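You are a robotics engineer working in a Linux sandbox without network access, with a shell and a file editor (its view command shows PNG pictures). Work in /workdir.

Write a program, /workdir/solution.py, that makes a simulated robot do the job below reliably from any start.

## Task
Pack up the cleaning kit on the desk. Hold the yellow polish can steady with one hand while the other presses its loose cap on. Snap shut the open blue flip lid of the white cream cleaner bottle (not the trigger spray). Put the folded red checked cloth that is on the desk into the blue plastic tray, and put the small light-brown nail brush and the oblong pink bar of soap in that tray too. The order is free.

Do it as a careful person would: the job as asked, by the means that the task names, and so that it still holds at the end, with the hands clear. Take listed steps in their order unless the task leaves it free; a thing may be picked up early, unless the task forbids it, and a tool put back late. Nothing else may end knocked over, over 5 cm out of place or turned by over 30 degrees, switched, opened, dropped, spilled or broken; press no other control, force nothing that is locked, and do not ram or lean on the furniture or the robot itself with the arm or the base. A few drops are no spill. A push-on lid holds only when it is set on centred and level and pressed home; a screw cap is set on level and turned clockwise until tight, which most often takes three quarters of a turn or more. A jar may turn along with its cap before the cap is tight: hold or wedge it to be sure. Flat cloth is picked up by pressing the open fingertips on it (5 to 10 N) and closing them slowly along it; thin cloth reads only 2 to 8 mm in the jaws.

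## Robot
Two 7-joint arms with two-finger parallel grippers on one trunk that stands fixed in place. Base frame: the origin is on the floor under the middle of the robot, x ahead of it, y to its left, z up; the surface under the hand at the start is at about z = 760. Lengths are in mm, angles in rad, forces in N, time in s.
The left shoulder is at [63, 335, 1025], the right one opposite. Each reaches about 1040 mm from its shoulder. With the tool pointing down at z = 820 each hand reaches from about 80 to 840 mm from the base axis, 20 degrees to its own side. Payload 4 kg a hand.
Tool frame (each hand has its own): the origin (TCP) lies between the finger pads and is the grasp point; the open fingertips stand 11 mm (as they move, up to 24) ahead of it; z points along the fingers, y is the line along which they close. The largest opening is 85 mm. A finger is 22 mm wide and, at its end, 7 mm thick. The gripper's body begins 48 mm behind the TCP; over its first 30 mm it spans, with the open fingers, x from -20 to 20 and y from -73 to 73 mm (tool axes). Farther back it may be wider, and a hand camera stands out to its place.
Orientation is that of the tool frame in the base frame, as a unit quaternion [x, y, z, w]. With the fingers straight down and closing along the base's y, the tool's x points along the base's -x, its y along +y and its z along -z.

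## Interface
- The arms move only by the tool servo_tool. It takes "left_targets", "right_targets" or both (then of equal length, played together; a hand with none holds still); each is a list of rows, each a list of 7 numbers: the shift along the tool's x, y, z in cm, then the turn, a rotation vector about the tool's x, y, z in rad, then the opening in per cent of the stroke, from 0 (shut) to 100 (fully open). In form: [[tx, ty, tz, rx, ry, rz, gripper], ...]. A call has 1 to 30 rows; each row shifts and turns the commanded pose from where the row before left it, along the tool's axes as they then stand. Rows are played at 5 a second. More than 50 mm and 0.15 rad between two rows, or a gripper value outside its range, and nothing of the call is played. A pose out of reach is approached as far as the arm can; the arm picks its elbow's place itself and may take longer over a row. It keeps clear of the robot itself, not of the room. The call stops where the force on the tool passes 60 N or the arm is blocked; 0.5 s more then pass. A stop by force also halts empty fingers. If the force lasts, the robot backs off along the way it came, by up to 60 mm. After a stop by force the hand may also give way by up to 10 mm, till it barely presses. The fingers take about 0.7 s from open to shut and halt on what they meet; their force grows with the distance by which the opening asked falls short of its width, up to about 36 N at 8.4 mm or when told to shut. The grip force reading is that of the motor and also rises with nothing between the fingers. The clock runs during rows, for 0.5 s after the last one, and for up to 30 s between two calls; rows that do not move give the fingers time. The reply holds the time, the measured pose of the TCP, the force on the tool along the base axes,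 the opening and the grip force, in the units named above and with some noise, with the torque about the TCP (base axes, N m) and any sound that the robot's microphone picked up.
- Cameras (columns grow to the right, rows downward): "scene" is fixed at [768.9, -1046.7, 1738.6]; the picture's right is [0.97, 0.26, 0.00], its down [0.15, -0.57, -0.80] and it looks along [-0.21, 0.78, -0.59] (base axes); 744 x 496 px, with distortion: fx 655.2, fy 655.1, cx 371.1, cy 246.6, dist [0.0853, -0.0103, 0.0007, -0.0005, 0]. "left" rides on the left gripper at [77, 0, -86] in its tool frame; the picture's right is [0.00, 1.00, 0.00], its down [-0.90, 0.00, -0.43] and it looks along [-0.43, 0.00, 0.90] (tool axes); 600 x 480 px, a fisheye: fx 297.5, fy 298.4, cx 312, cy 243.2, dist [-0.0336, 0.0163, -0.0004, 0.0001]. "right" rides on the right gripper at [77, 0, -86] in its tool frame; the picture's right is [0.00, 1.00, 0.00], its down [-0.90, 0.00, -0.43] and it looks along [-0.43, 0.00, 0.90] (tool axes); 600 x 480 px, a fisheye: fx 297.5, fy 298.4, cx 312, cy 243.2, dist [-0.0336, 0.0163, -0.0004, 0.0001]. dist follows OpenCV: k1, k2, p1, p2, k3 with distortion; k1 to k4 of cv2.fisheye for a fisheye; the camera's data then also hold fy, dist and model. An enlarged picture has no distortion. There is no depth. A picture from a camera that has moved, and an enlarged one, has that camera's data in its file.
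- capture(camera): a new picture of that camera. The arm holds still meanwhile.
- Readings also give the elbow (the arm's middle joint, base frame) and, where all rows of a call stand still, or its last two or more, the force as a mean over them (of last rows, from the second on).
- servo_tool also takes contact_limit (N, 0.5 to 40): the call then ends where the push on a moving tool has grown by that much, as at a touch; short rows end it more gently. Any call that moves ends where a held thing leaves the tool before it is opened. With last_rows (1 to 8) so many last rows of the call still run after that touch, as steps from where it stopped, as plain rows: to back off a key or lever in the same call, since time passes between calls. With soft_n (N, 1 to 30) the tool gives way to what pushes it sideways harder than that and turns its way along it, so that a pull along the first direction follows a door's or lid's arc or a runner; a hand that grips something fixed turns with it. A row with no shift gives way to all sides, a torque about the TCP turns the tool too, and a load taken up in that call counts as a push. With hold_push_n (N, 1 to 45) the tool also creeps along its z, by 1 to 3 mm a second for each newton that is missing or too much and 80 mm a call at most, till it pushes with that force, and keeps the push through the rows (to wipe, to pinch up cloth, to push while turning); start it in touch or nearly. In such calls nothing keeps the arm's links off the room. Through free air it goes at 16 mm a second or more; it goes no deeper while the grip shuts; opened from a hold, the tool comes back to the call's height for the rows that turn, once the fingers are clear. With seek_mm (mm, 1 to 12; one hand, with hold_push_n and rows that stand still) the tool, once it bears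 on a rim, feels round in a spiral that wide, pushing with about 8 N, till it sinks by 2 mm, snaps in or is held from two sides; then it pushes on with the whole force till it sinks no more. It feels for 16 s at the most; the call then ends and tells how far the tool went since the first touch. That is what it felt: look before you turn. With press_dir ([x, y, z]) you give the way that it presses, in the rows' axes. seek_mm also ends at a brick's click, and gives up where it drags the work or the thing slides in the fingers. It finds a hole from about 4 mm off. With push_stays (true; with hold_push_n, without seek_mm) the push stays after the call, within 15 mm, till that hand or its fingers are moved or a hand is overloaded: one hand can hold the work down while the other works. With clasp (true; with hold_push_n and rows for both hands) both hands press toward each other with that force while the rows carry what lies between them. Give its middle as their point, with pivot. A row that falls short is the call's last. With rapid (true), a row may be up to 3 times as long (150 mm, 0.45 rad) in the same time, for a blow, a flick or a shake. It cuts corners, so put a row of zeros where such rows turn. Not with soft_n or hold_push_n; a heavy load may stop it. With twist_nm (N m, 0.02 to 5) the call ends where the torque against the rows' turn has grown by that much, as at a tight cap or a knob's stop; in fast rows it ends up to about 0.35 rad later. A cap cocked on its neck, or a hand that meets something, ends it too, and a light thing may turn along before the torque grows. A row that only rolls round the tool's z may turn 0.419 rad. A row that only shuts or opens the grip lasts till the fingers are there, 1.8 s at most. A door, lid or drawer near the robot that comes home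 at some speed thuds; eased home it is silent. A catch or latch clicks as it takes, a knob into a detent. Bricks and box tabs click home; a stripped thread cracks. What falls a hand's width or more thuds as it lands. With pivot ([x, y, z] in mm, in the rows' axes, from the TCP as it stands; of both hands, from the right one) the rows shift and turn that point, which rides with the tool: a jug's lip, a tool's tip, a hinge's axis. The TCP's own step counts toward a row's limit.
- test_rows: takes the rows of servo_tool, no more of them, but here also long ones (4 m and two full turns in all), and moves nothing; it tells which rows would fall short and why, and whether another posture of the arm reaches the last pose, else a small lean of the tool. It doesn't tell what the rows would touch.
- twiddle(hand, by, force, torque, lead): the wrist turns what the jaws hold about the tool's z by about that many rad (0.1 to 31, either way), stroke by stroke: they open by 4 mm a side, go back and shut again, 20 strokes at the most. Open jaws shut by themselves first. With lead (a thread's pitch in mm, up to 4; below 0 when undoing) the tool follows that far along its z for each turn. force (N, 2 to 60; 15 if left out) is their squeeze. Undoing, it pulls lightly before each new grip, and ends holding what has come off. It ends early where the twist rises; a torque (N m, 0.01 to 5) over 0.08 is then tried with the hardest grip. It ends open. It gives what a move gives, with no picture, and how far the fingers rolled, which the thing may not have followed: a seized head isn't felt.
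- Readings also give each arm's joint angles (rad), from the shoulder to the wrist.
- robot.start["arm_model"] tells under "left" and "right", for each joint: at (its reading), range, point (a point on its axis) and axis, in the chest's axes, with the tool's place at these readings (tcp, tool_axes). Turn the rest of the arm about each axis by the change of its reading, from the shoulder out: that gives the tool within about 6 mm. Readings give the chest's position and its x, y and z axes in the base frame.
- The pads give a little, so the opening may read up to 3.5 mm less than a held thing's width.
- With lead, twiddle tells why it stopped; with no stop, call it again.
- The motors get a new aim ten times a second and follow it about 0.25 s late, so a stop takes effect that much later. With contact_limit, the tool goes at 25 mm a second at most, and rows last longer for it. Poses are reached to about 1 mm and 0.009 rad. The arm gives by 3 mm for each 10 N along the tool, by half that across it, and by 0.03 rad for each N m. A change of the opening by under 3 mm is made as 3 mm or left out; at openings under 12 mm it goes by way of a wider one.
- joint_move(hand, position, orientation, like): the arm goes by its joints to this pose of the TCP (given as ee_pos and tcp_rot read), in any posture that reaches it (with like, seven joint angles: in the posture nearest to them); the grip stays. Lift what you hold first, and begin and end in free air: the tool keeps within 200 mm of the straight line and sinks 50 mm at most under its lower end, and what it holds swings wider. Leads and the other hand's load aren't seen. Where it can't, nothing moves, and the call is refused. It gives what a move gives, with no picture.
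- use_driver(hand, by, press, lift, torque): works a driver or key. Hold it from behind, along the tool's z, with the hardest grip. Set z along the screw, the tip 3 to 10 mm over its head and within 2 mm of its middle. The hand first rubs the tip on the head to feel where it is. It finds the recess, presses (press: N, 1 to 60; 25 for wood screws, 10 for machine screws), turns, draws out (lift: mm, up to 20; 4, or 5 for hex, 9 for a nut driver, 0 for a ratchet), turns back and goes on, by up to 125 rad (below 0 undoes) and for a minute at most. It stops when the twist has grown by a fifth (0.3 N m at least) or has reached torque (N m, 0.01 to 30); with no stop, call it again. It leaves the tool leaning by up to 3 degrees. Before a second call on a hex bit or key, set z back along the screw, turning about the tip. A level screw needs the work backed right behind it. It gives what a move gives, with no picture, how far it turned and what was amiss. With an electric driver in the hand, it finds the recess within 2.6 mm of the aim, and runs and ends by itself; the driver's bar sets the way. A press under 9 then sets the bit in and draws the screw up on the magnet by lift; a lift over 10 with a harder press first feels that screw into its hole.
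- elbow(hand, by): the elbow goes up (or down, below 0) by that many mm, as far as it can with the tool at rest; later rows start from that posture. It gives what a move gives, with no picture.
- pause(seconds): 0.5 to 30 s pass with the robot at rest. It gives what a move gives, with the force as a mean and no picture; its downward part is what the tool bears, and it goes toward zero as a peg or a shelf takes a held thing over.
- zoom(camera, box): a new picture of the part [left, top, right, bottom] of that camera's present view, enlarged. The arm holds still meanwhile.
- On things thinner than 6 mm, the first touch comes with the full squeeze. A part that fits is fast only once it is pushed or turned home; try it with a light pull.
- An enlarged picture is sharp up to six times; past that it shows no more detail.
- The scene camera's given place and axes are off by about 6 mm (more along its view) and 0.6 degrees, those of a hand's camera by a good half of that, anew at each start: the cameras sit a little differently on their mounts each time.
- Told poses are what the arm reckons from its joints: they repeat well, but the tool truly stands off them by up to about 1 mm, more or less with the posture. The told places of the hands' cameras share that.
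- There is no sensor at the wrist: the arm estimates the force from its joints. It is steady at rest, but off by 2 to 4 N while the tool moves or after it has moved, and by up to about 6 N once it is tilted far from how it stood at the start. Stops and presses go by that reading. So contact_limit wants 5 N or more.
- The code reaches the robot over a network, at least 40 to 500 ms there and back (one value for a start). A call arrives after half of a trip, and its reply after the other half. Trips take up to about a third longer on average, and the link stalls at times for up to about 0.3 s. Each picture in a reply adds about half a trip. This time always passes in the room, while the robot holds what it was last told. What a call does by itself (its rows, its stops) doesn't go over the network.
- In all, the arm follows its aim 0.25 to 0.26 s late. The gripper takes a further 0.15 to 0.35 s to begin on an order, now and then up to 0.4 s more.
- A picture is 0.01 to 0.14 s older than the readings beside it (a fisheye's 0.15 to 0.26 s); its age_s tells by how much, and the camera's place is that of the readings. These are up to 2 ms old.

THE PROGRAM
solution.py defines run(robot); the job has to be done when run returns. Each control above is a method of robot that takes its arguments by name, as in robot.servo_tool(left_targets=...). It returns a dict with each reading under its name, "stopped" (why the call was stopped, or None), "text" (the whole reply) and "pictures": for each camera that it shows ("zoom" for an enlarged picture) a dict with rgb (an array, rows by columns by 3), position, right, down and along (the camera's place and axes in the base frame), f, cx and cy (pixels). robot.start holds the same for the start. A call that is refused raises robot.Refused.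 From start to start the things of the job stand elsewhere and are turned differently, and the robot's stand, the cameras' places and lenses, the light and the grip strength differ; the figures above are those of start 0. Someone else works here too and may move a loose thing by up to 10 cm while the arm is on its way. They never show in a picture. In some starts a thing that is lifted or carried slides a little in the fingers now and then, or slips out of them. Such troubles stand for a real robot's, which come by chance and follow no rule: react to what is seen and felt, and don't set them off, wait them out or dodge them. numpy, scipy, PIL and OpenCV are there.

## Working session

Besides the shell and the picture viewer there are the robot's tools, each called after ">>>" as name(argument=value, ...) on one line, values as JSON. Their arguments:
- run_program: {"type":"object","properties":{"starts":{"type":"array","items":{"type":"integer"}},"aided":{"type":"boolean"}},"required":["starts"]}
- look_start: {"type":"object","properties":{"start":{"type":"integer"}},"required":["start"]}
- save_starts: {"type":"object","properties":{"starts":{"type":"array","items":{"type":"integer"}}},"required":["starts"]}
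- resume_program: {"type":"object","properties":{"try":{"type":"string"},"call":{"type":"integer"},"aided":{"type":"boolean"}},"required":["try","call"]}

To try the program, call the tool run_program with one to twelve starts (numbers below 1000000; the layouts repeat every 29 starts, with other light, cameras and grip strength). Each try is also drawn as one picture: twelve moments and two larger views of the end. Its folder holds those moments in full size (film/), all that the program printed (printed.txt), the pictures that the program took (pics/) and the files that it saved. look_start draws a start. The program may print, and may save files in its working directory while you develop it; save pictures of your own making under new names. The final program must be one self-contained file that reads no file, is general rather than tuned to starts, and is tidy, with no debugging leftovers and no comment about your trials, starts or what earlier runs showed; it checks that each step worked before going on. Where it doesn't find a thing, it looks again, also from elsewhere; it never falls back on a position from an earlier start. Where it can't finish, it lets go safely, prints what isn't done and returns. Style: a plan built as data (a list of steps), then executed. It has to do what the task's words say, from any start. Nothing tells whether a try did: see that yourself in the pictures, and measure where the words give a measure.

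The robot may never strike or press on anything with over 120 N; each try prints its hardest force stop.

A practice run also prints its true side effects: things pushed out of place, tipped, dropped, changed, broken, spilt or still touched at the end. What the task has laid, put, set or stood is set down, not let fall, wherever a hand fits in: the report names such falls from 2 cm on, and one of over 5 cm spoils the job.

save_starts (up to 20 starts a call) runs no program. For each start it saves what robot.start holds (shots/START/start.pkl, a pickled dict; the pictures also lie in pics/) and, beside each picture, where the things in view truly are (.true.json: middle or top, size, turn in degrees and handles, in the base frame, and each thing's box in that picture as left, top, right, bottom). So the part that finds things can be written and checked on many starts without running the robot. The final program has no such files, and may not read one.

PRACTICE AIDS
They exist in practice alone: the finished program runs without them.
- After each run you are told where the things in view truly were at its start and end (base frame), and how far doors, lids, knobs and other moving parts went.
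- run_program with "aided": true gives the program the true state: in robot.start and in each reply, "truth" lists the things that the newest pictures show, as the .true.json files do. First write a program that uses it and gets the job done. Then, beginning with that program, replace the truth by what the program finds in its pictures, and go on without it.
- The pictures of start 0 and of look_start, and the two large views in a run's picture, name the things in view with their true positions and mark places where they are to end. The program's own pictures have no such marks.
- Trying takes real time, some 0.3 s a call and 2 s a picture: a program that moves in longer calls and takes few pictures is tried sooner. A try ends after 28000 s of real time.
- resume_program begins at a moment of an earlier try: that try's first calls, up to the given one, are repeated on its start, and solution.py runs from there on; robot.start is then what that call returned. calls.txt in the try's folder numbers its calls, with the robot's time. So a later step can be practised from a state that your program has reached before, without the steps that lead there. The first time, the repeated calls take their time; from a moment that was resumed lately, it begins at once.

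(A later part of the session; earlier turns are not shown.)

>>> run_program(starts=[20,21,22,23,24])

```text
start 20: the program ran to its end; ended at 296 s after 137 calls; force stops 0; side effects: none; picture: runs/026_start20/film.png
truly, at the start (base frame, mm): furniture polish can middle [689.0, -108.0, 857.0], turned 90.0 degrees; cream cleaner flip lid middle [620.0, -280.0, 987.0], turned to 80.0 degrees (shut 0.0, open 150.0); checked cloth middle [518.0, 227.0, 765.0], its own corners [[615.0, 131.0, 761.0], [603.0, 131.0, 768.0], [618.0, 173.0, 766.0], [614.0, 148.0, 764.0]], 25% lying open; blue plastic tray middle [419.0, -110.0, 790.0], turned -180.0 degrees; nail brush middle [820.0, 330.0, 777.0], turned -77.0 degrees; bar of soap middle [705.0, 284.0, 775.0], turned -157.0 degrees; cream cleaner middle [620.0, -300.0, 863.0], turned 0.0 degrees
truly, at the end (base frame, mm): furniture polish can middle [690.0, -108.0, 857.0], turned 91.0 degrees; cream cleaner flip lid middle [620.0, -300.0, 970.0], turned to -0.0 degrees (shut 0.0, open 150.0); checked cloth middle [416.0, -55.0, 779.0], its own corners [[496.0, -82.0, 765.0], [499.0, -108.0, 769.0], [501.0, -105.0, 776.0], [490.0, -130.0, 765.0]], 19% lying open; blue plastic tray middle [419.0, -110.0, 790.0], turned -180.0 degrees; nail brush middle [358.0, -189.0, 781.0], turned -134.0 degrees; bar of soap middle [440.0, -192.0, 779.0], turned 90.0 degrees; cream cleaner middle [620.0, -300.0, 863.0], turned 0.0 degrees; lid middle [690.0, -108.0, 950.0], turned -44.0 degrees
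truly, parts that move: cream cleaner flip lid turns from 0 (shut) to 150 (open) degrees: 80 at the start, -0 to 80 on the way, -0 at the end; spray bottle trigger turns from 0 (shut) to 20 (open) degrees: -0 at the start, -0 to -0 on the way, -0 at the end; left desk drawer slides from 0 (shut) to 380 (open) mm: 0 at the start, 0 to 0 on the way, 0 at the end
All done.

start 21: the program ran to its end; ended at 348 s after 164 calls; force stops 0; side effects: none; picture: runs/026_start21/film.png
truly, at the start (base frame, mm): furniture polish can middle [938.0, 210.0, 857.0], turned -104.0 degrees; cream cleaner flip lid middle [670.0, -280.0, 987.0], turned to 80.0 degrees (shut 0.0, open 150.0); checked cloth middle [568.0, 227.0, 765.0], its own corners [[665.0, 131.0, 761.0], [653.0, 131.0, 768.0], [668.0, 173.0, 766.0], [664.0, 148.0, 764.0]], 25% lying open; blue plastic tray middle [571.0, -60.0, 790.0], turned 80.0 degrees; nail brush middle [891.0, 111.0, 777.0], turned 112.0 degrees; bar of soap middle [831.0, 337.0, 775.0], turned -42.0 degrees; cream cleaner middle [670.0, -300.0, 863.0], turned 0.0 degrees
truly, at the end (base frame, mm): furniture polish can middle [939.0, 210.0, 857.0], turned -107.0 degrees; cream cleaner flip lid middle [670.0, -300.0, 970.0], turned to -0.0 degrees (shut 0.0, open 150.0); checked cloth middle [520.0, -46.0, 779.0], its own corners [[495.0, -142.0, 771.0], [473.0, -69.0, 766.0], [438.0, -79.0, 777.0], [438.0, -82.0, 766.0]], 18% lying open; blue plastic tray middle [571.0, -60.0, 790.0], turned 80.0 degrees; nail brush middle [657.0, -27.0, 781.0], turned -131.0 degrees; bar of soap middle [641.0, -122.0, 779.0], turned -55.0 degrees; cream cleaner middle [670.0, -300.0, 863.0], turned 0.0 degrees
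truly, parts that move: cream cleaner flip lid turns from 0 (shut) to 150 (open) degrees: 80 at the start, -0 to 80 on the way, -0 at the end; spray bottle trigger turns from 0 (shut) to 20 (open) degrees: -0 at the start, -0 to -0 on the way, -0 at the end
the left hand was stopped: stopped in row 5 (left hand): the held thing left the tool; the commanded pose is now the measured one
All done.

start 22: the program ran to its end; ended at 293 s after 138 calls; force stops 0; side effects: none; picture: runs/026_start22/film.png
truly, at the start (base frame, mm): furniture polish can middle [804.0, 39.0, 857.0], turned 119.0 degrees; cream cleaner flip lid middle [620.0, -280.0, 987.0], turned to 80.0 degrees (shut 0.0, open 150.0); checked cloth middle [518.0, 227.0, 765.0], its own corners [[615.0, 131.0, 761.0], [603.0, 131.0, 768.0], [618.0, 173.0, 766.0], [614.0, 148.0, 764.0]], 25% lying open; blue plastic tray middle [473.0, -94.0, 790.0], turned 86.0 degrees; nail brush middle [823.0, 189.0, 777.0], turned 157.0 degrees; bar of soap middle [693.0, 291.0, 775.0], turned 57.0 degrees; cream cleaner middle [620.0, -300.0, 863.0], turned 0.0 degrees
truly, at the end (base frame, mm): furniture polish can middle [804.0, 39.0, 857.0], turned 119.0 degrees; cream cleaner flip lid middle [620.0, -300.0, 970.0], turned to -0.0 degrees (shut 0.0, open 150.0); checked cloth middle [421.0, -91.0, 780.0], its own corners [[429.0, -193.0, 772.0], [384.0, -138.0, 765.0], [350.0, -166.0, 782.0], [338.0, -166.0, 780.0]], 17% lying open; blue plastic tray middle [473.0, -94.0, 790.0], turned 86.0 degrees; nail brush middle [555.0, -38.0, 781.0], turned -139.0 degrees; bar of soap middle [549.0, -117.0, 779.0], turned -4.0 degrees; cream cleaner middle [620.0, -300.0, 863.0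], turned 0.0 degrees
truly, parts that move: cream cleaner flip lid turns from 0 (shut) to 150 (open) degrees: 80 at the start, -0 to 80 on the way, -0 at the end; spray bottle trigger turns from 0 (shut) to 20 (open) degrees: -0 at the start, -0 to -0 on the way, -0 at the end
All done.

start 23: the program ran to its end; ended at 273 s after 129 calls; force stops 0; side effects: none; picture: runs/026_start23/film.png
truly, at the start (base frame, mm): furniture polish can middle [866.0, 14.0, 857.0], turned -108.0 degrees; cream cleaner flip lid middle [620.0, -280.0, 987.0], turned to 80.0 degrees (shut 0.0, open 150.0); checked cloth middle [518.0, 227.0, 765.0], its own corners [[615.0, 131.0, 761.0], [603.0, 131.0, 768.0], [618.0, 173.0, 766.0], [614.0, 148.0, 764.0]], 25% lying open; blue plastic tray middle [568.0, -73.0, 790.0], turned 4.0 degrees; nail brush middle [644.0, 343.0, 777.0], turned 96.0 degrees; bar of soap middle [804.0, 358.0, 775.0], turned 137.0 degrees
truly, at the end (base frame, mm): furniture polish can middle [865.0, 13.0, 857.0], turned -108.0 degrees; cream cleaner flip lid middle [620.0, -300.0, 970.0], turned to -0.0 degrees (shut 0.0, open 150.0); checked cloth middle [563.0, -23.0, 780.0], its own corners [[667.0, -9.0, 772.0], [620.0, -51.0, 765.0], [639.0, -86.0, 778.0], [642.0, -82.0, 766.0]], 18% lying open; blue plastic tray middle [568.0, -73.0, 790.0], turned 4.0 degrees; nail brush middle [520.0, -151.0, 781.0], turned 154.0 degrees; bar of soap middle [610.0, -148.0, 779.0], turned 124.0 degrees; cream cleaner middle [620.0, -300.0, 863.0], turned 0.0 degrees
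truly, parts that move: cream cleaner flip lid turns from 0 (shut) to 150 (open) degrees: 80 at the start, -0 to 80 on the way, -0 at the end; spray bottle trigger turns from 0 (shut) to 20 (open) degrees: -0 at the start, -0 to -0 on the way, -0 at the end
All done.

start 24: the program ran to its end; ended at 282 s after 132 calls; force stops 0; side effects: none; picture: runs/026_start24/film.png
truly, at the start (base frame, mm): furniture polish can middle [908.0, 36.0, 857.0], turned -80.0 degrees; cream cleaner flip lid middle [670.0, -280.0, 987.0], turned to 80.0 degrees (shut 0.0, open 150.0); checked cloth middle [568.0, 227.0, 765.0], its own corners [[665.0, 131.0, 761.0], [653.0, 131.0, 768.0], [668.0, 173.0, 766.0], [664.0, 148.0, 764.0]], 25% lying open; blue plastic tray middle [610.0, -85.0, 790.0], turned -2.0 degrees; nail brush middle [857.0, 318.0, 777.0], turned -34.0 degrees; bar of soap middle [826.0, 219.0, 775.0], turned -1.0 degrees; cream cleaner middle [670.0, -300.0, 863.0], turned 0.0 degrees
truly, at the end (base frame, mm): furniture polish can middle [908.0, 35.0, 857.0], turned -80.0 degrees; cream cleaner flip lid middle [670.0, -300.0, 970.0], turned to -0.0 degrees (shut 0.0, open 150.0); checked cloth middle [611.0, -37.0, 779.0], its own corners [[683.0, -74.0, 765.0], [694.0, -91.0, 767.0], [694.0, -84.0, 774.0], [690.0, -102.0, 765.0]], 17% lying open; blue plastic tray middle [610.0, -85.0, 790.0], turned -2.0 degrees; nail brush middle [555.0, -149.0, 781.0], turned -17.0 degrees; bar of soap middle [656.0, -165.0, 779.0], turned -47.0 degrees; cream cleaner middle [670.0, -300.0, 863.0], turned 0.0 degrees
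truly, parts that move: cream cleaner flip lid turns from 0 (shut) to 150 (open) degrees: 80 at the start, -0 to 80 on the way, -0 at the end; spray bottle trigger turns from 0 (shut) to 20 (open) degrees: -0 at the start, -0 to -0 on the way, -0 at the end
All done.
```

View /workdir/runs/026_start21/film.png

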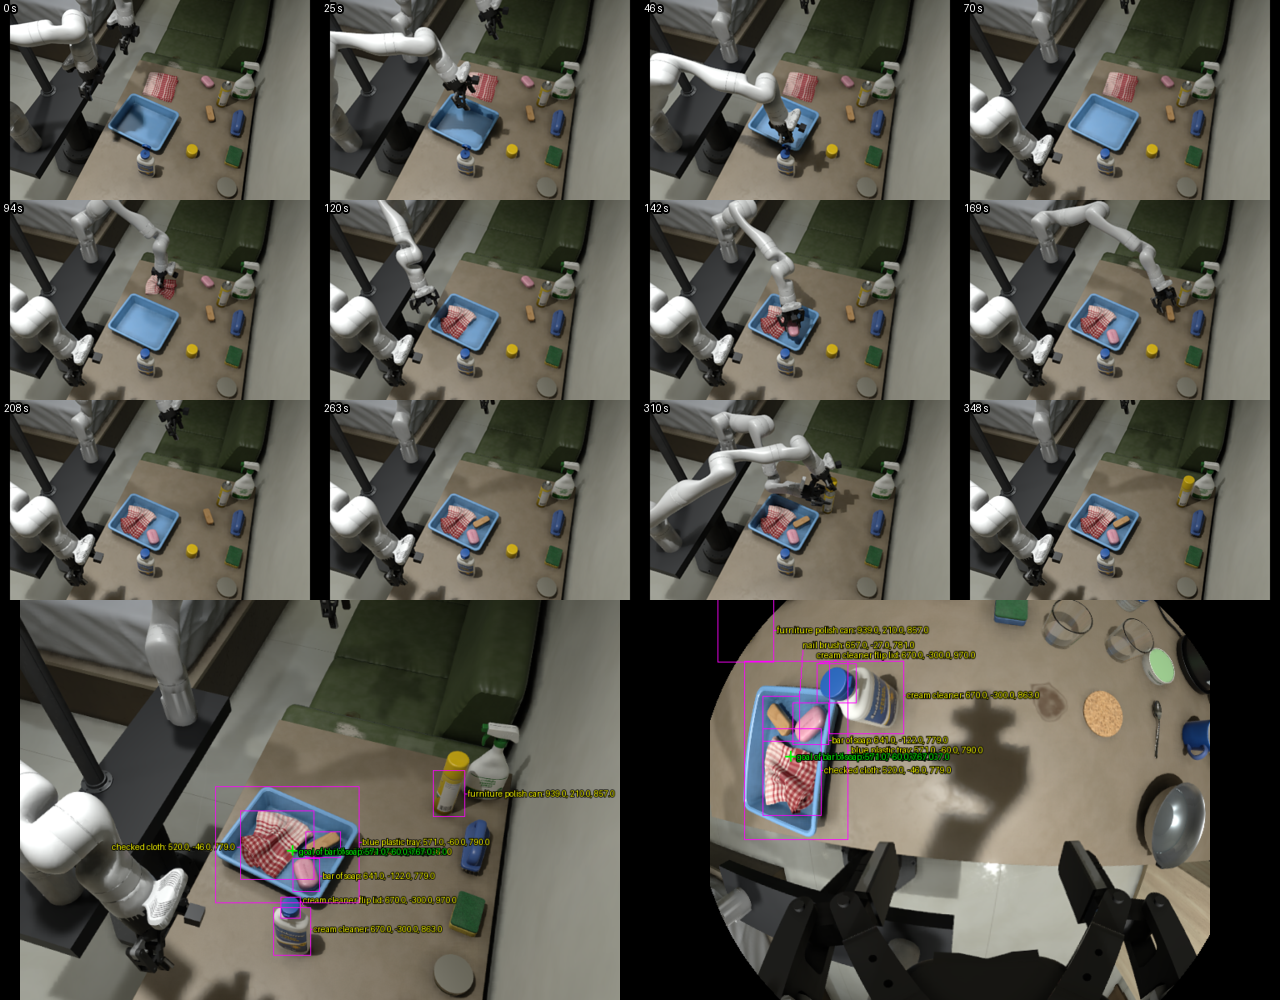

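```bash
cd /workdir; ls runs/026_start21 runs/026_start21/film; ls runs/026_start21/pics | tail -4; tail -22 runs/026_start21/calls.txt | cut -c1-200; grep -n -i "left the tool" runs/026_start21/calls.txt | cut -c1-200
```

```text
runs/026_start21:
calls.txt
film
film.png
pics
printed.txt
solution.py

runs/026_start21/film:
00_0s.png
01_25s.png
02_46s.png
03_70s.png
04_94s.png
05_120s.png
06_142s.png
07_169s.png
08_208s.png
09_263s.png
10_310s.png
11_348s.png
180_left.json
180_left.png
183_left.json
183_left.png
143 301.5 s servo_tool
144 302.7 s servo_tool
145 307.1 s servo_tool
146 308.3 s servo_tool
147 308.4 s capture
148 309.2 s servo_tool
149 309.3 s capture
150 310.3 s servo_tool
151 310.4 s capture
152 314.1 s servo_tool
153 315.9 s servo_tool
154 317.7 s servo_tool
155 319.5 s servo_tool
156 321.1 s servo_tool
157 322.2 s servo_tool
158 327.0 s servo_tool
159 332.1 s servo_tool
160 333.7 s servo_tool
161 335.1 s servo_tool
162 337.4 s servo_tool
163 340.6 s servo_tool
164 348.1 s joint_move
```

>>> run_program(starts=[25,26,27,28,501])

```text
start 25: the program ran to its end; ended at 314 s after 139 calls; force stops 0; side effects: none; picture: runs/027_start25/film.png
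truly, at the start (base frame, mm): furniture polish can middle [768.0, 21.0, 857.0], turned 26.0 degrees; cream cleaner flip lid middle [570.0, -280.0, 987.0], turned to 80.0 degrees (shut 0.0, open 150.0); checked cloth middle [468.0, 227.0, 765.0], its own corners [[565.0, 131.0, 761.0], [553.0, 131.0, 768.0], [568.0, 173.0, 766.0], [564.0, 148.0, 764.0]], 25% lying open; blue plastic tray middle [491.0, -64.0, 790.0], turned 97.0 degrees; nail brush middle [794.0, 175.0, 777.0], turned -166.0 degrees; bar of soap middle [611.0, 282.0, 775.0], turned -99.0 degrees; cream cleaner middle [570.0, -300.0, 863.0], turned 0.0 degrees
truly, at the end (base frame, mm): furniture polish can middle [768.0, 21.0, 857.0], turned 25.0 degrees; cream cleaner flip lid middle [570.0, -300.0, 970.0], turned to -0.0 degrees (shut 0.0, open 150.0); checked cloth middle [440.0, -67.0, 781.0], its own corners [[413.0, -135.0, 765.0], [404.0, -109.0, 765.0], [376.0, -136.0, 772.0], [371.0, -137.0, 769.0]], 17% lying open; blue plastic tray middle [491.0, -64.0, 790.0], turned 97.0 degrees; nail brush middle [561.0, 7.0, 781.0], turned -129.0 degrees; bar of soap middle [573.0, -76.0, 779.0], turned -173.0 degrees; cream cleaner middle [570.0, -300.0, 863.0], turned 0.0 degrees; spray bottle trigger middle [894.0, 294.0, 985.0], turned to -0.0 degrees (shut 0.0, open 20.0); tumbler middle [770.0, -630.0, 806.0], turned 0.0 degrees
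truly, parts that move: cream cleaner flip lid turns from 0 (shut) to 150 (open) degrees: 80 at the start, -0 to 80 on the way, -0 at the end; spray bottle trigger turns from 0 (shut) to 20 (open) degrees: -0 at the start, -0 to -0 on the way, -0 at the end
All done.

start 26: the program ran to its end; ended at 429 s after 191 calls; force stops 0; side effects: none; picture: runs/027_start26/film.png
truly, at the start (base frame, mm): furniture polish can middle [929.0, -95.0, 857.0], turned 93.0 degrees; cream cleaner flip lid middle [670.0, -230.0, 987.0], turned to 80.0 degrees (shut 0.0, open 150.0); checked cloth middle [568.0, 277.0, 765.0], its own corners [[665.0, 181.0, 761.0], [653.0, 181.0, 768.0], [668.0, 223.0, 766.0], [664.0, 198.0, 764.0]], 25% lying open; blue plastic tray middle [600.0, -55.0, 790.0], turned 89.0 degrees; nail brush middle [781.0, 121.0, 777.0], turned -179.0 degrees; bar of soap middle [797.0, 281.0, 775.0], turned -25.0 degrees; cream cleaner middle [670.0, -250.0, 863.0], turned 0.0 degrees
truly, at the end (base frame, mm): furniture polish can middle [929.0, -94.0, 857.0], turned 93.0 degrees; cream cleaner flip lid middle [670.0, -250.0, 970.0], turned to -0.0 degrees (shut 0.0, open 150.0); checked cloth middle [544.0, -52.0, 779.0], its own corners [[520.0, -116.0, 765.0], [527.0, -117.0, 767.0], [473.0, -118.0, 772.0], [477.0, -122.0, 766.0]], 18% lying open; blue plastic tray middle [600.0, -55.0, 790.0], turned 89.0 degrees; nail brush middle [675.0, -107.0, 781.0], turned 119.0 degrees; bar of soap middle [680.0, -14.0, 779.0], turned -46.0 degrees; cream cleaner middle [670.0, -250.0, 863.0], turned 0.0 degrees
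truly, parts that move: cream cleaner flip lid turns from 0 (shut) to 150 (open) degrees: 80 at the start, -0 to 80 on the way, -0 at the end; spray bottle trigger turns from 0 (shut) to 20 (open) degrees: -0 at the start, -0 to -0 on the way, -0 at the end
the left hand was stopped: stopped in row 3 (left hand): the held thing left the tool; the commanded pose is now the measured one
All done.

start 27: the program ran to its end; ended at 477 s after 227 calls; force stops 0; side effects: none; picture: runs/027_start27/film.png
truly, at the start (base frame, mm): furniture polish can middle [777.0, 196.0, 857.0], turned -108.0 degrees; cream cleaner flip lid middle [670.0, -230.0, 987.0], turned to 80.0 degrees (shut 0.0, open 150.0); checked cloth middle [568.0, 277.0, 765.0], its own corners [[665.0, 181.0, 761.0], [653.0, 181.0, 768.0], [668.0, 223.0, 766.0], [664.0, 198.0, 764.0]], 25% lying open; blue plastic tray middle [541.0, -19.0, 790.0], turned -166.0 degrees; nail brush middle [886.0, 254.0, 777.0], turned -47.0 degrees; bar of soap middle [741.0, 377.0, 775.0], turned 22.0 degrees
truly, at the end (base frame, mm): furniture polish can middle [777.0, 196.0, 857.0], turned -108.0 degrees; cream cleaner flip lid middle [670.0, -250.0, 970.0], turned to -0.0 degrees (shut 0.0, open 150.0); checked cloth middle [531.0, 34.0, 780.0], its own corners [[630.0, 54.0, 773.0], [586.0, 3.0, 767.0], [631.0, 7.0, 776.0], [634.0, -15.0, 768.0]], 17% lying open; blue plastic tray middle [541.0, -19.0, 790.0], turned -166.0 degrees; nail brush middle [601.0, -59.0, 781.0], turned 14.0 degrees; bar of soap middle [529.0, -98.0, 779.0], turned -46.0 degrees; cream cleaner middle [670.0, -250.0, 863.0], turned 0.0 degrees; lid middle [777.0, 196.0, 950.0], turned 156.0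 degrees
truly, parts that move: cream cleaner flip lid turns from 0 (shut) to 150 (open) degrees: 80 at the start, -0 to 80 on the way, -0 at the end; spray bottle trigger turns from 0 (shut) to 20 (open) degrees: -0 at the start, -0 to -0 on the way, -0 at the end
the cap can't be centred over the can
the left hand was stopped: stopped in row 18 (left hand): the held thing left the tool; the commanded pose is now the measured one
the left hand was stopped: stopped in row 26 (left hand): the held thing left the tool; the commanded pose is now the measured one
the left hand fell short by 19 mm
All done.

start 28: the program ran to its end; ended at 306 s after 133 calls; force stops 0; side effects: none; picture: runs/027_start28/film.png
truly, at the start (base frame, mm): furniture polish can middle [936.0, 182.0, 857.0], turned 154.0 degrees; cream cleaner flip lid middle [670.0, -280.0, 987.0], turned to 80.0 degrees (shut 0.0, open 150.0); checked cloth middle [568.0, 227.0, 765.0], its own corners [[665.0, 131.0, 761.0], [653.0, 131.0, 768.0], [668.0, 173.0, 766.0], [664.0, 148.0, 764.0]], 25% lying open; blue plastic tray middle [552.0, -13.0, 790.0], turned 86.0 degrees; nail brush middle [849.0, 28.0, 777.0], turned 36.0 degrees; bar of soap middle [907.0, 302.0, 775.0], turned -50.0 degrees; cream cleaner middle [670.0, -300.0, 863.0], turned 0.0 degrees
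truly, at the end (base frame, mm): furniture polish can middle [937.0, 182.0, 857.0], turned 154.0 degrees; cream cleaner flip lid middle [670.0, -300.0, 970.0], turned to -0.0 degrees (shut 0.0, open 150.0); checked cloth middle [485.0, 0.0, 780.0], its own corners [[471.0, -50.0, 765.0], [454.0, -9.0, 765.0], [419.0, -18.0, 793.0], [424.0, -7.0, 772.0]], 16% lying open; blue plastic tray middle [552.0, -13.0, 790.0], turned 86.0 degrees; nail brush middle [623.0, -69.0, 781.0], turned -49.0 degrees; bar of soap middle [621.0, 35.0, 779.0], turned 56.0 degrees; cream cleaner middle [670.0, -300.0, 863.0], turned 0.0 degrees
truly, parts that move: cream cleaner flip lid turns from 0 (shut) to 150 (open) degrees: 80 at the start, -0 to 80 on the way, -0 at the end; spray bottle trigger turns from 0 (shut) to 20 (open) degrees: -0 at the start, -0 to -0 on the way, -0 at the end
All done.

start 501: the program ran to its end; ended at 357 s after 155 calls; force stops 0; side effects: none; picture: runs/027_start501/film.png
truly, at the start (base frame, mm): furniture polish can middle [732.0, -226.0, 857.0], turned -81.0 degrees; cream cleaner flip lid middle [570.0, -280.0, 987.0], turned to 80.0 degrees (shut 0.0, open 150.0); checked cloth middle [468.0, 227.0, 765.0], its own corners [[565.0, 131.0, 761.0], [553.0, 131.0, 768.0], [568.0, 173.0, 766.0], [564.0, 148.0, 764.0]], 25% lying open; blue plastic tray middle [503.0, -97.0, 790.0], turned -7.0 degrees; nail brush middle [756.0, 148.0, 777.0], turned 93.0 degrees; bar of soap middle [782.0, 266.0, 775.0], turned 15.0 degrees; cream cleaner middle [570.0, -300.0, 863.0], turned 0.0 degrees
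truly, at the end (base frame, mm): furniture polish can middle [732.0, -227.0, 857.0], turned -81.0 degrees; cream cleaner flip lid middle [570.0, -300.0, 970.0], turned to -0.0 degrees (shut 0.0, open 150.0); checked cloth middle [507.0, -47.0, 780.0], its own corners [[611.0, -59.0, 772.0], [557.0, -86.0, 765.0], [568.0, -122.0, 780.0], [568.0, -124.0, 766.0]], 17% lying open; blue plastic tray middle [503.0, -97.0, 790.0], turned -7.0 degrees; nail brush middle [441.0, -165.0, 781.0], turned 143.0 degrees; bar of soap middle [524.0, -177.0, 779.0], turned -66.0 degrees; cream cleaner middle [570.0, -300.0, 863.0], turned 0.0 degrees; lid middle [732.0, -227.0, 950.0], turned 19.0 degrees; spray bottle trigger middle [894.0, 294.0, 985.0], turned to -0.0 degrees (shut 0.0, open 20.0); tumbler middle [770.0, -630.0, 806.0], turned 0.0 degrees
truly, parts that move: cream cleaner flip lid turns from 0 (shut) to 150 (open) degrees: 80 at the start, -0 to 80 on the way, -0 at the end; spray bottle trigger turns from 0 (shut) to 20 (open) degrees: -0 at the start, -0 to -0 on the way, -0 at the end
All done.
```

```bash
cd /workdir; python3 - <<'E'
import glob,cv2,numpy as np
ims=[]
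for d in sorted(glob.glob('runs/02[67]_start*')):
    f=sorted(glob.glob(d+'/film/*.png'))[-1]; im=cv2.imread(f); print(d,im.shape)
    im=cv2.resize(im,(600,400),interpolation=cv2.INTER_AREA); cv2.putText(im,d.split('start')[1],(8,28),0,1,(0,255,255),2); ims.append(im)
ims+= [np.zeros_like(ims[0])]*2
cv2.imwrite('view/ends.png',np.vstack([np.hstack(ims[i:i+3]) for i in range(0,12,3)]))
E
```

```text
runs/026_start20 (400, 640, 3)
runs/026_start21 (400, 640, 3)
runs/026_start22 (400, 640, 3)
runs/026_start23 (400, 640, 3)
runs/026_start24 (400, 640, 3)
runs/027_start25 (400, 640, 3)
runs/027_start26 (400, 640, 3)
runs/027_start27 (400, 640, 3)
runs/027_start28 (400, 640, 3)
runs/027_start501 (400, 640, 3)
```

View /workdir/view/ends.png

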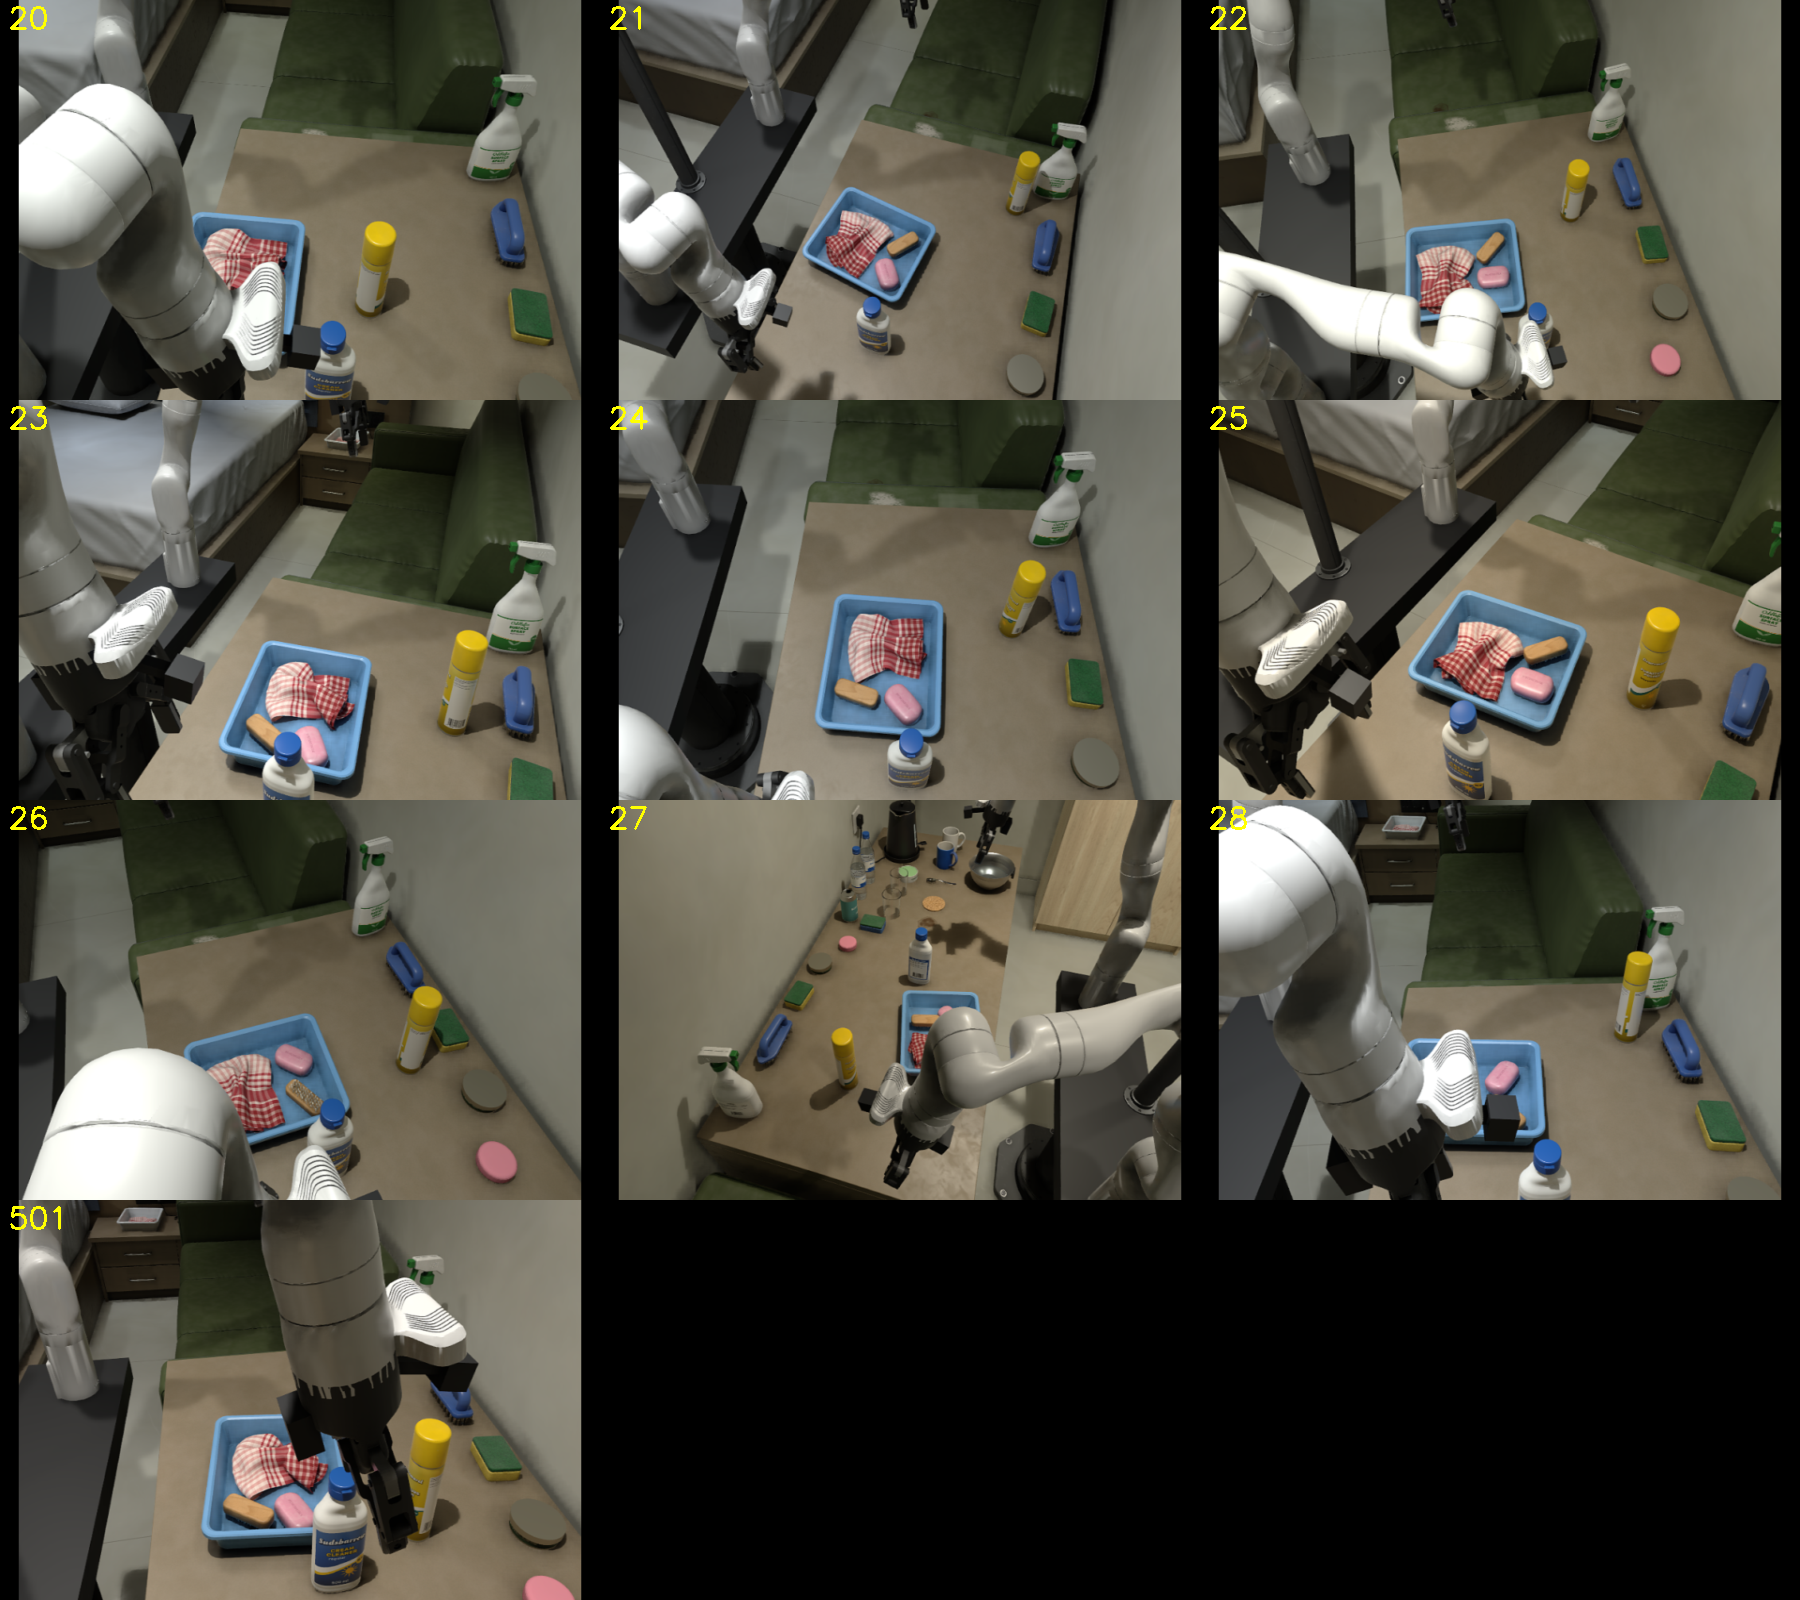

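View /workdir/runs/027_start27/film.png

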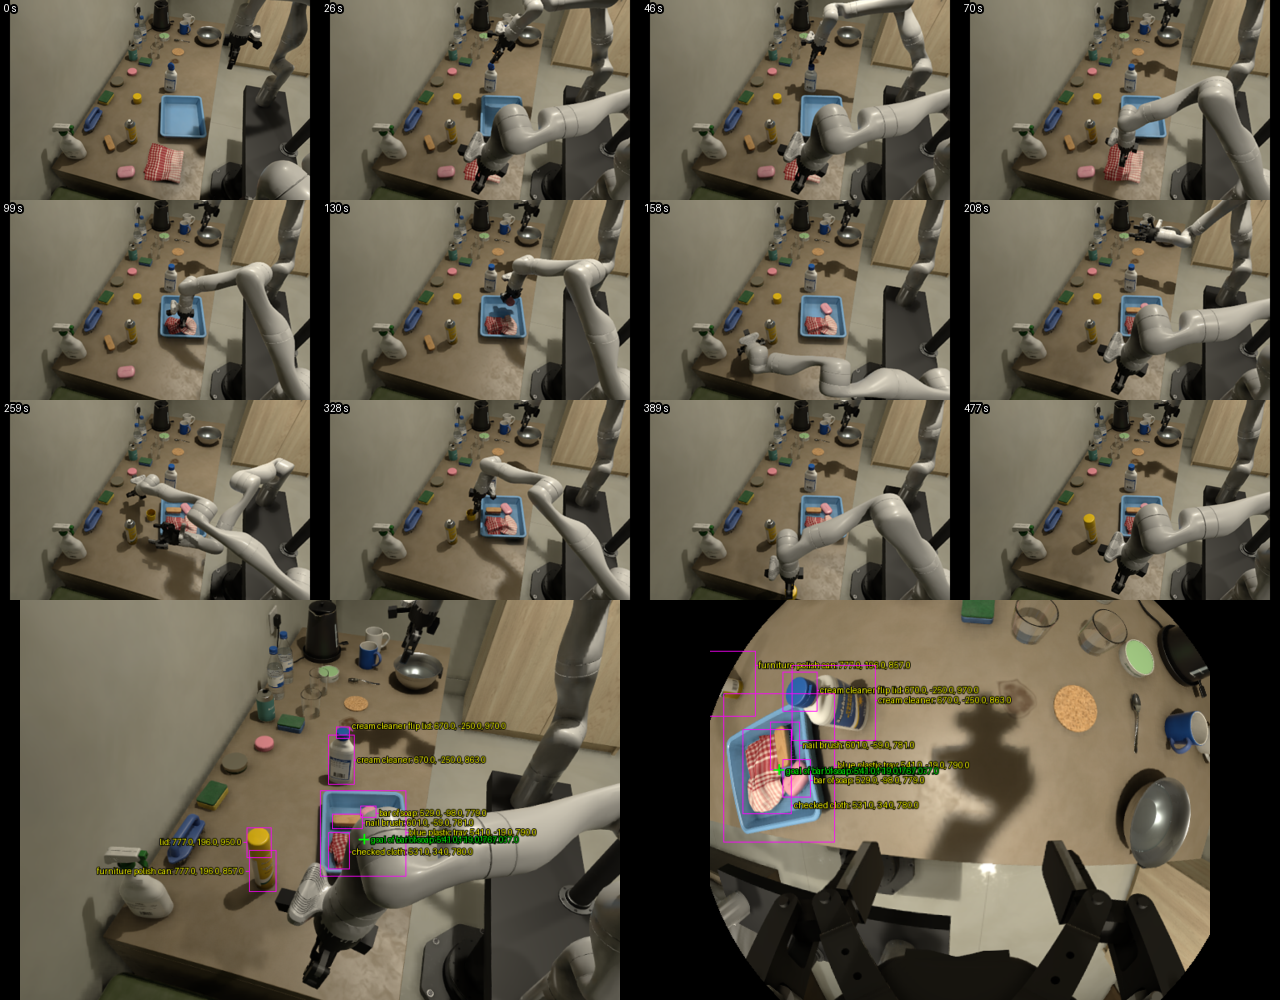

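```bash
cd /workdir; sed -n 108,227p runs/027_start27/calls.txt | awk '{printf "%s:%d%s ", $1,$2,substr($4,1,1)}'; echo; ls runs/027_start27/pics/*.png | awk -F/ '{printf "%s ", $4}' | sed 's/.png//g' | cut -c600-
```

```text
108:216c 109:220s 110:222s 111:227s 112:227c 113:230s 114:230c 115:232s 116:234s 117:235s 118:240s 119:242s 120:242c 121:243s 122:243c 123:244s 124:244c 125:245s 126:245c 127:246s 128:246c 129:247s 130:252s 131:254s 132:255s 133:258s 134:264s 135:268s 136:276j 137:278s 138:278c 139:281s 140:284j 141:284c 142:286s 143:286c 144:290s 145:292j 146:292c 147:300s 148:303s 149:303c 150:305s 151:305c 152:307s 153:307c 154:309s 155:311s 156:313s 157:318s 158:320s 159:322s 160:327s 161:327c 162:330s 163:330c 164:332s 165:334s 166:335s 167:341s 168:343s 169:347s 170:349s 171:349c 172:352s 173:354j 174:354c 175:358s 176:358c 177:361s 178:361c 179:369s 180:371s 181:372c 182:374s 183:374c 184:376s 185:376c 186:378s 187:380s 188:385s 189:387s 190:389s 191:391s 192:399j 193:405s 194:405c 195:409s 196:409c 197:412s 198:414s 199:417s 200:417c 201:419s 202:419c 203:422s 204:424s 205:425s 206:430s 207:431s 208:432c 209:435s 210:437s 211:439s 212:441s 213:442s 214:443s 215:445s 216:446s 217:448s 218:450s 219:452s 220:454s 221:455s 222:457s 223:458s 224:460s 225:464s 226:469s 227:477j 
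eft 246_right 
```

```bash
cd /workdir; ls runs/027_start27/pics/*.png | awk -F/ '{printf "%s ", $4}' | sed 's/.png//g' | tr ' ' '\n' | sort -n | tail -34 | tr '\n' ' '
```

```text
113_right 121_left 123_left 125_left 132_right 134_right 139_left 141_left 148_right 150_right 152_right 155_right 157_right 169_right 172_left 174_left 178_right 181_left 183_left 185_left 195_left 197_left 206_right 209_left 211_left 213_right 217_left 219_left 221_left 231_right 233_right 238_left 240_left 246_right 
```

```bash
cd /workdir; python3 - <<'E'
import cv2,numpy as np
names='141_left 148_right 150_right 152_right 155_right 157_right 181_left 183_left 185_left'.split()
ims=[]
for n in names:
    im=cv2.imread(f'runs/027_start27/pics/{n}.png'); im=cv2.resize(im,(450,360),interpolation=cv2.INTER_AREA); cv2.putText(im,n,(8,24),0,.7,(0,255,255),2); ims.append(im)
cv2.imwrite('view/a.png',np.vstack([np.hstack(ims[i:i+3]) for i in range(0,9,3)]))
E
grep -n -B1 -A32 "^def yellow_edge" solution.py
```

```text
583-
584:def yellow_edge(view, guess, begins):
585-    """The middle of the level circle near guess at which the can's band ends, or the cap begins, seen
586-    from the side.  The bearings of the two flanks give the axis, the front gives the height."""
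587-    radius = 27.0
588-    under, way = view.origin * [1, 1, 0] + guess[2] * UP, (guess - view.origin) * [1, 1, 0]
589-    far = np.linalg.norm(way)
590-    turns, rises = np.arange(-0.7, 0.7, 0.002), np.linspace(*((1, 11) if begins else (-15, -3)), 16)
591-    fan = under + spin(2, turns) @ unit(way) * math.sqrt(far ** 2 - radius ** 2)
592-    across = view.sample(view.yellowness, fan + rises[:, None, None] * UP).mean(axis=0)
593-    slope = ndimage.gaussian_filter1d(across, 2, order=1)
594-    middles, ranges = (turns[:, None] + turns) / 2, radius / np.sin(np.maximum(turns - turns[:, None], 1e-3) / 2)
595-    strength = np.sqrt(np.maximum(slope[:, None], 0) * np.maximum(-slope, 0))
596-    surprise = 1 + (middles * far / 10) ** 2 + ((ranges - far) / 15) ** 2
597-    best = np.unravel_index(np.argmax(strength / surprise), ranges.shape)
598-    if strength[best] < 1.5 or abs(ranges[best] - far) > 25:
599-        raise Trouble("the yellow outline is not clear")
600-    ahead, rises = spin(2, middles[best]) @ unit(way), np.arange(-14, 14, 0.25)
601-    axis = under + ranges[best] * ahead
602-    front = axis - radius * spin(2, rad(np.arange(-50, 51, 5))) @ ahead + rises[:, None, None] * UP
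603-    slope = ndimage.gaussian_filter1d(view.sample(view.yellowness, front).mean(axis=1), 3, order=1)
604-    return axis + rises[np.argmax(slope if begins else -slope)] * UP
605-
606-
607-def find_cloth(views, xs, ys):
608-    """The largest patch of red and white checks."""
609-    step = 4
610-    spots = level(DESK + 12, xs, ys, step)
611-    shows = sum(view.sample(view.colour(red), spots) for view in views)
612-    seen = sum(view.sample(view.telling(red), spots) for view in views)
613-    mask = (ndimage.gaussian_filter(shows / (seen + 0.1), 1.2) > 0.4).astype(np.uint8)
614-    mask = cv2.morphologyEx(mask, cv2.MORPH_CLOSE, np.ones((3, 3)))
615-    mask = cv2.morphologyEx(mask, cv2.MORPH_OPEN, np.ones((4, 4)))
616-    contours = cv2.findContours(mask, cv2.RETR_EXTERNAL, cv2.CHAIN_APPROX_NONE)[0]
```

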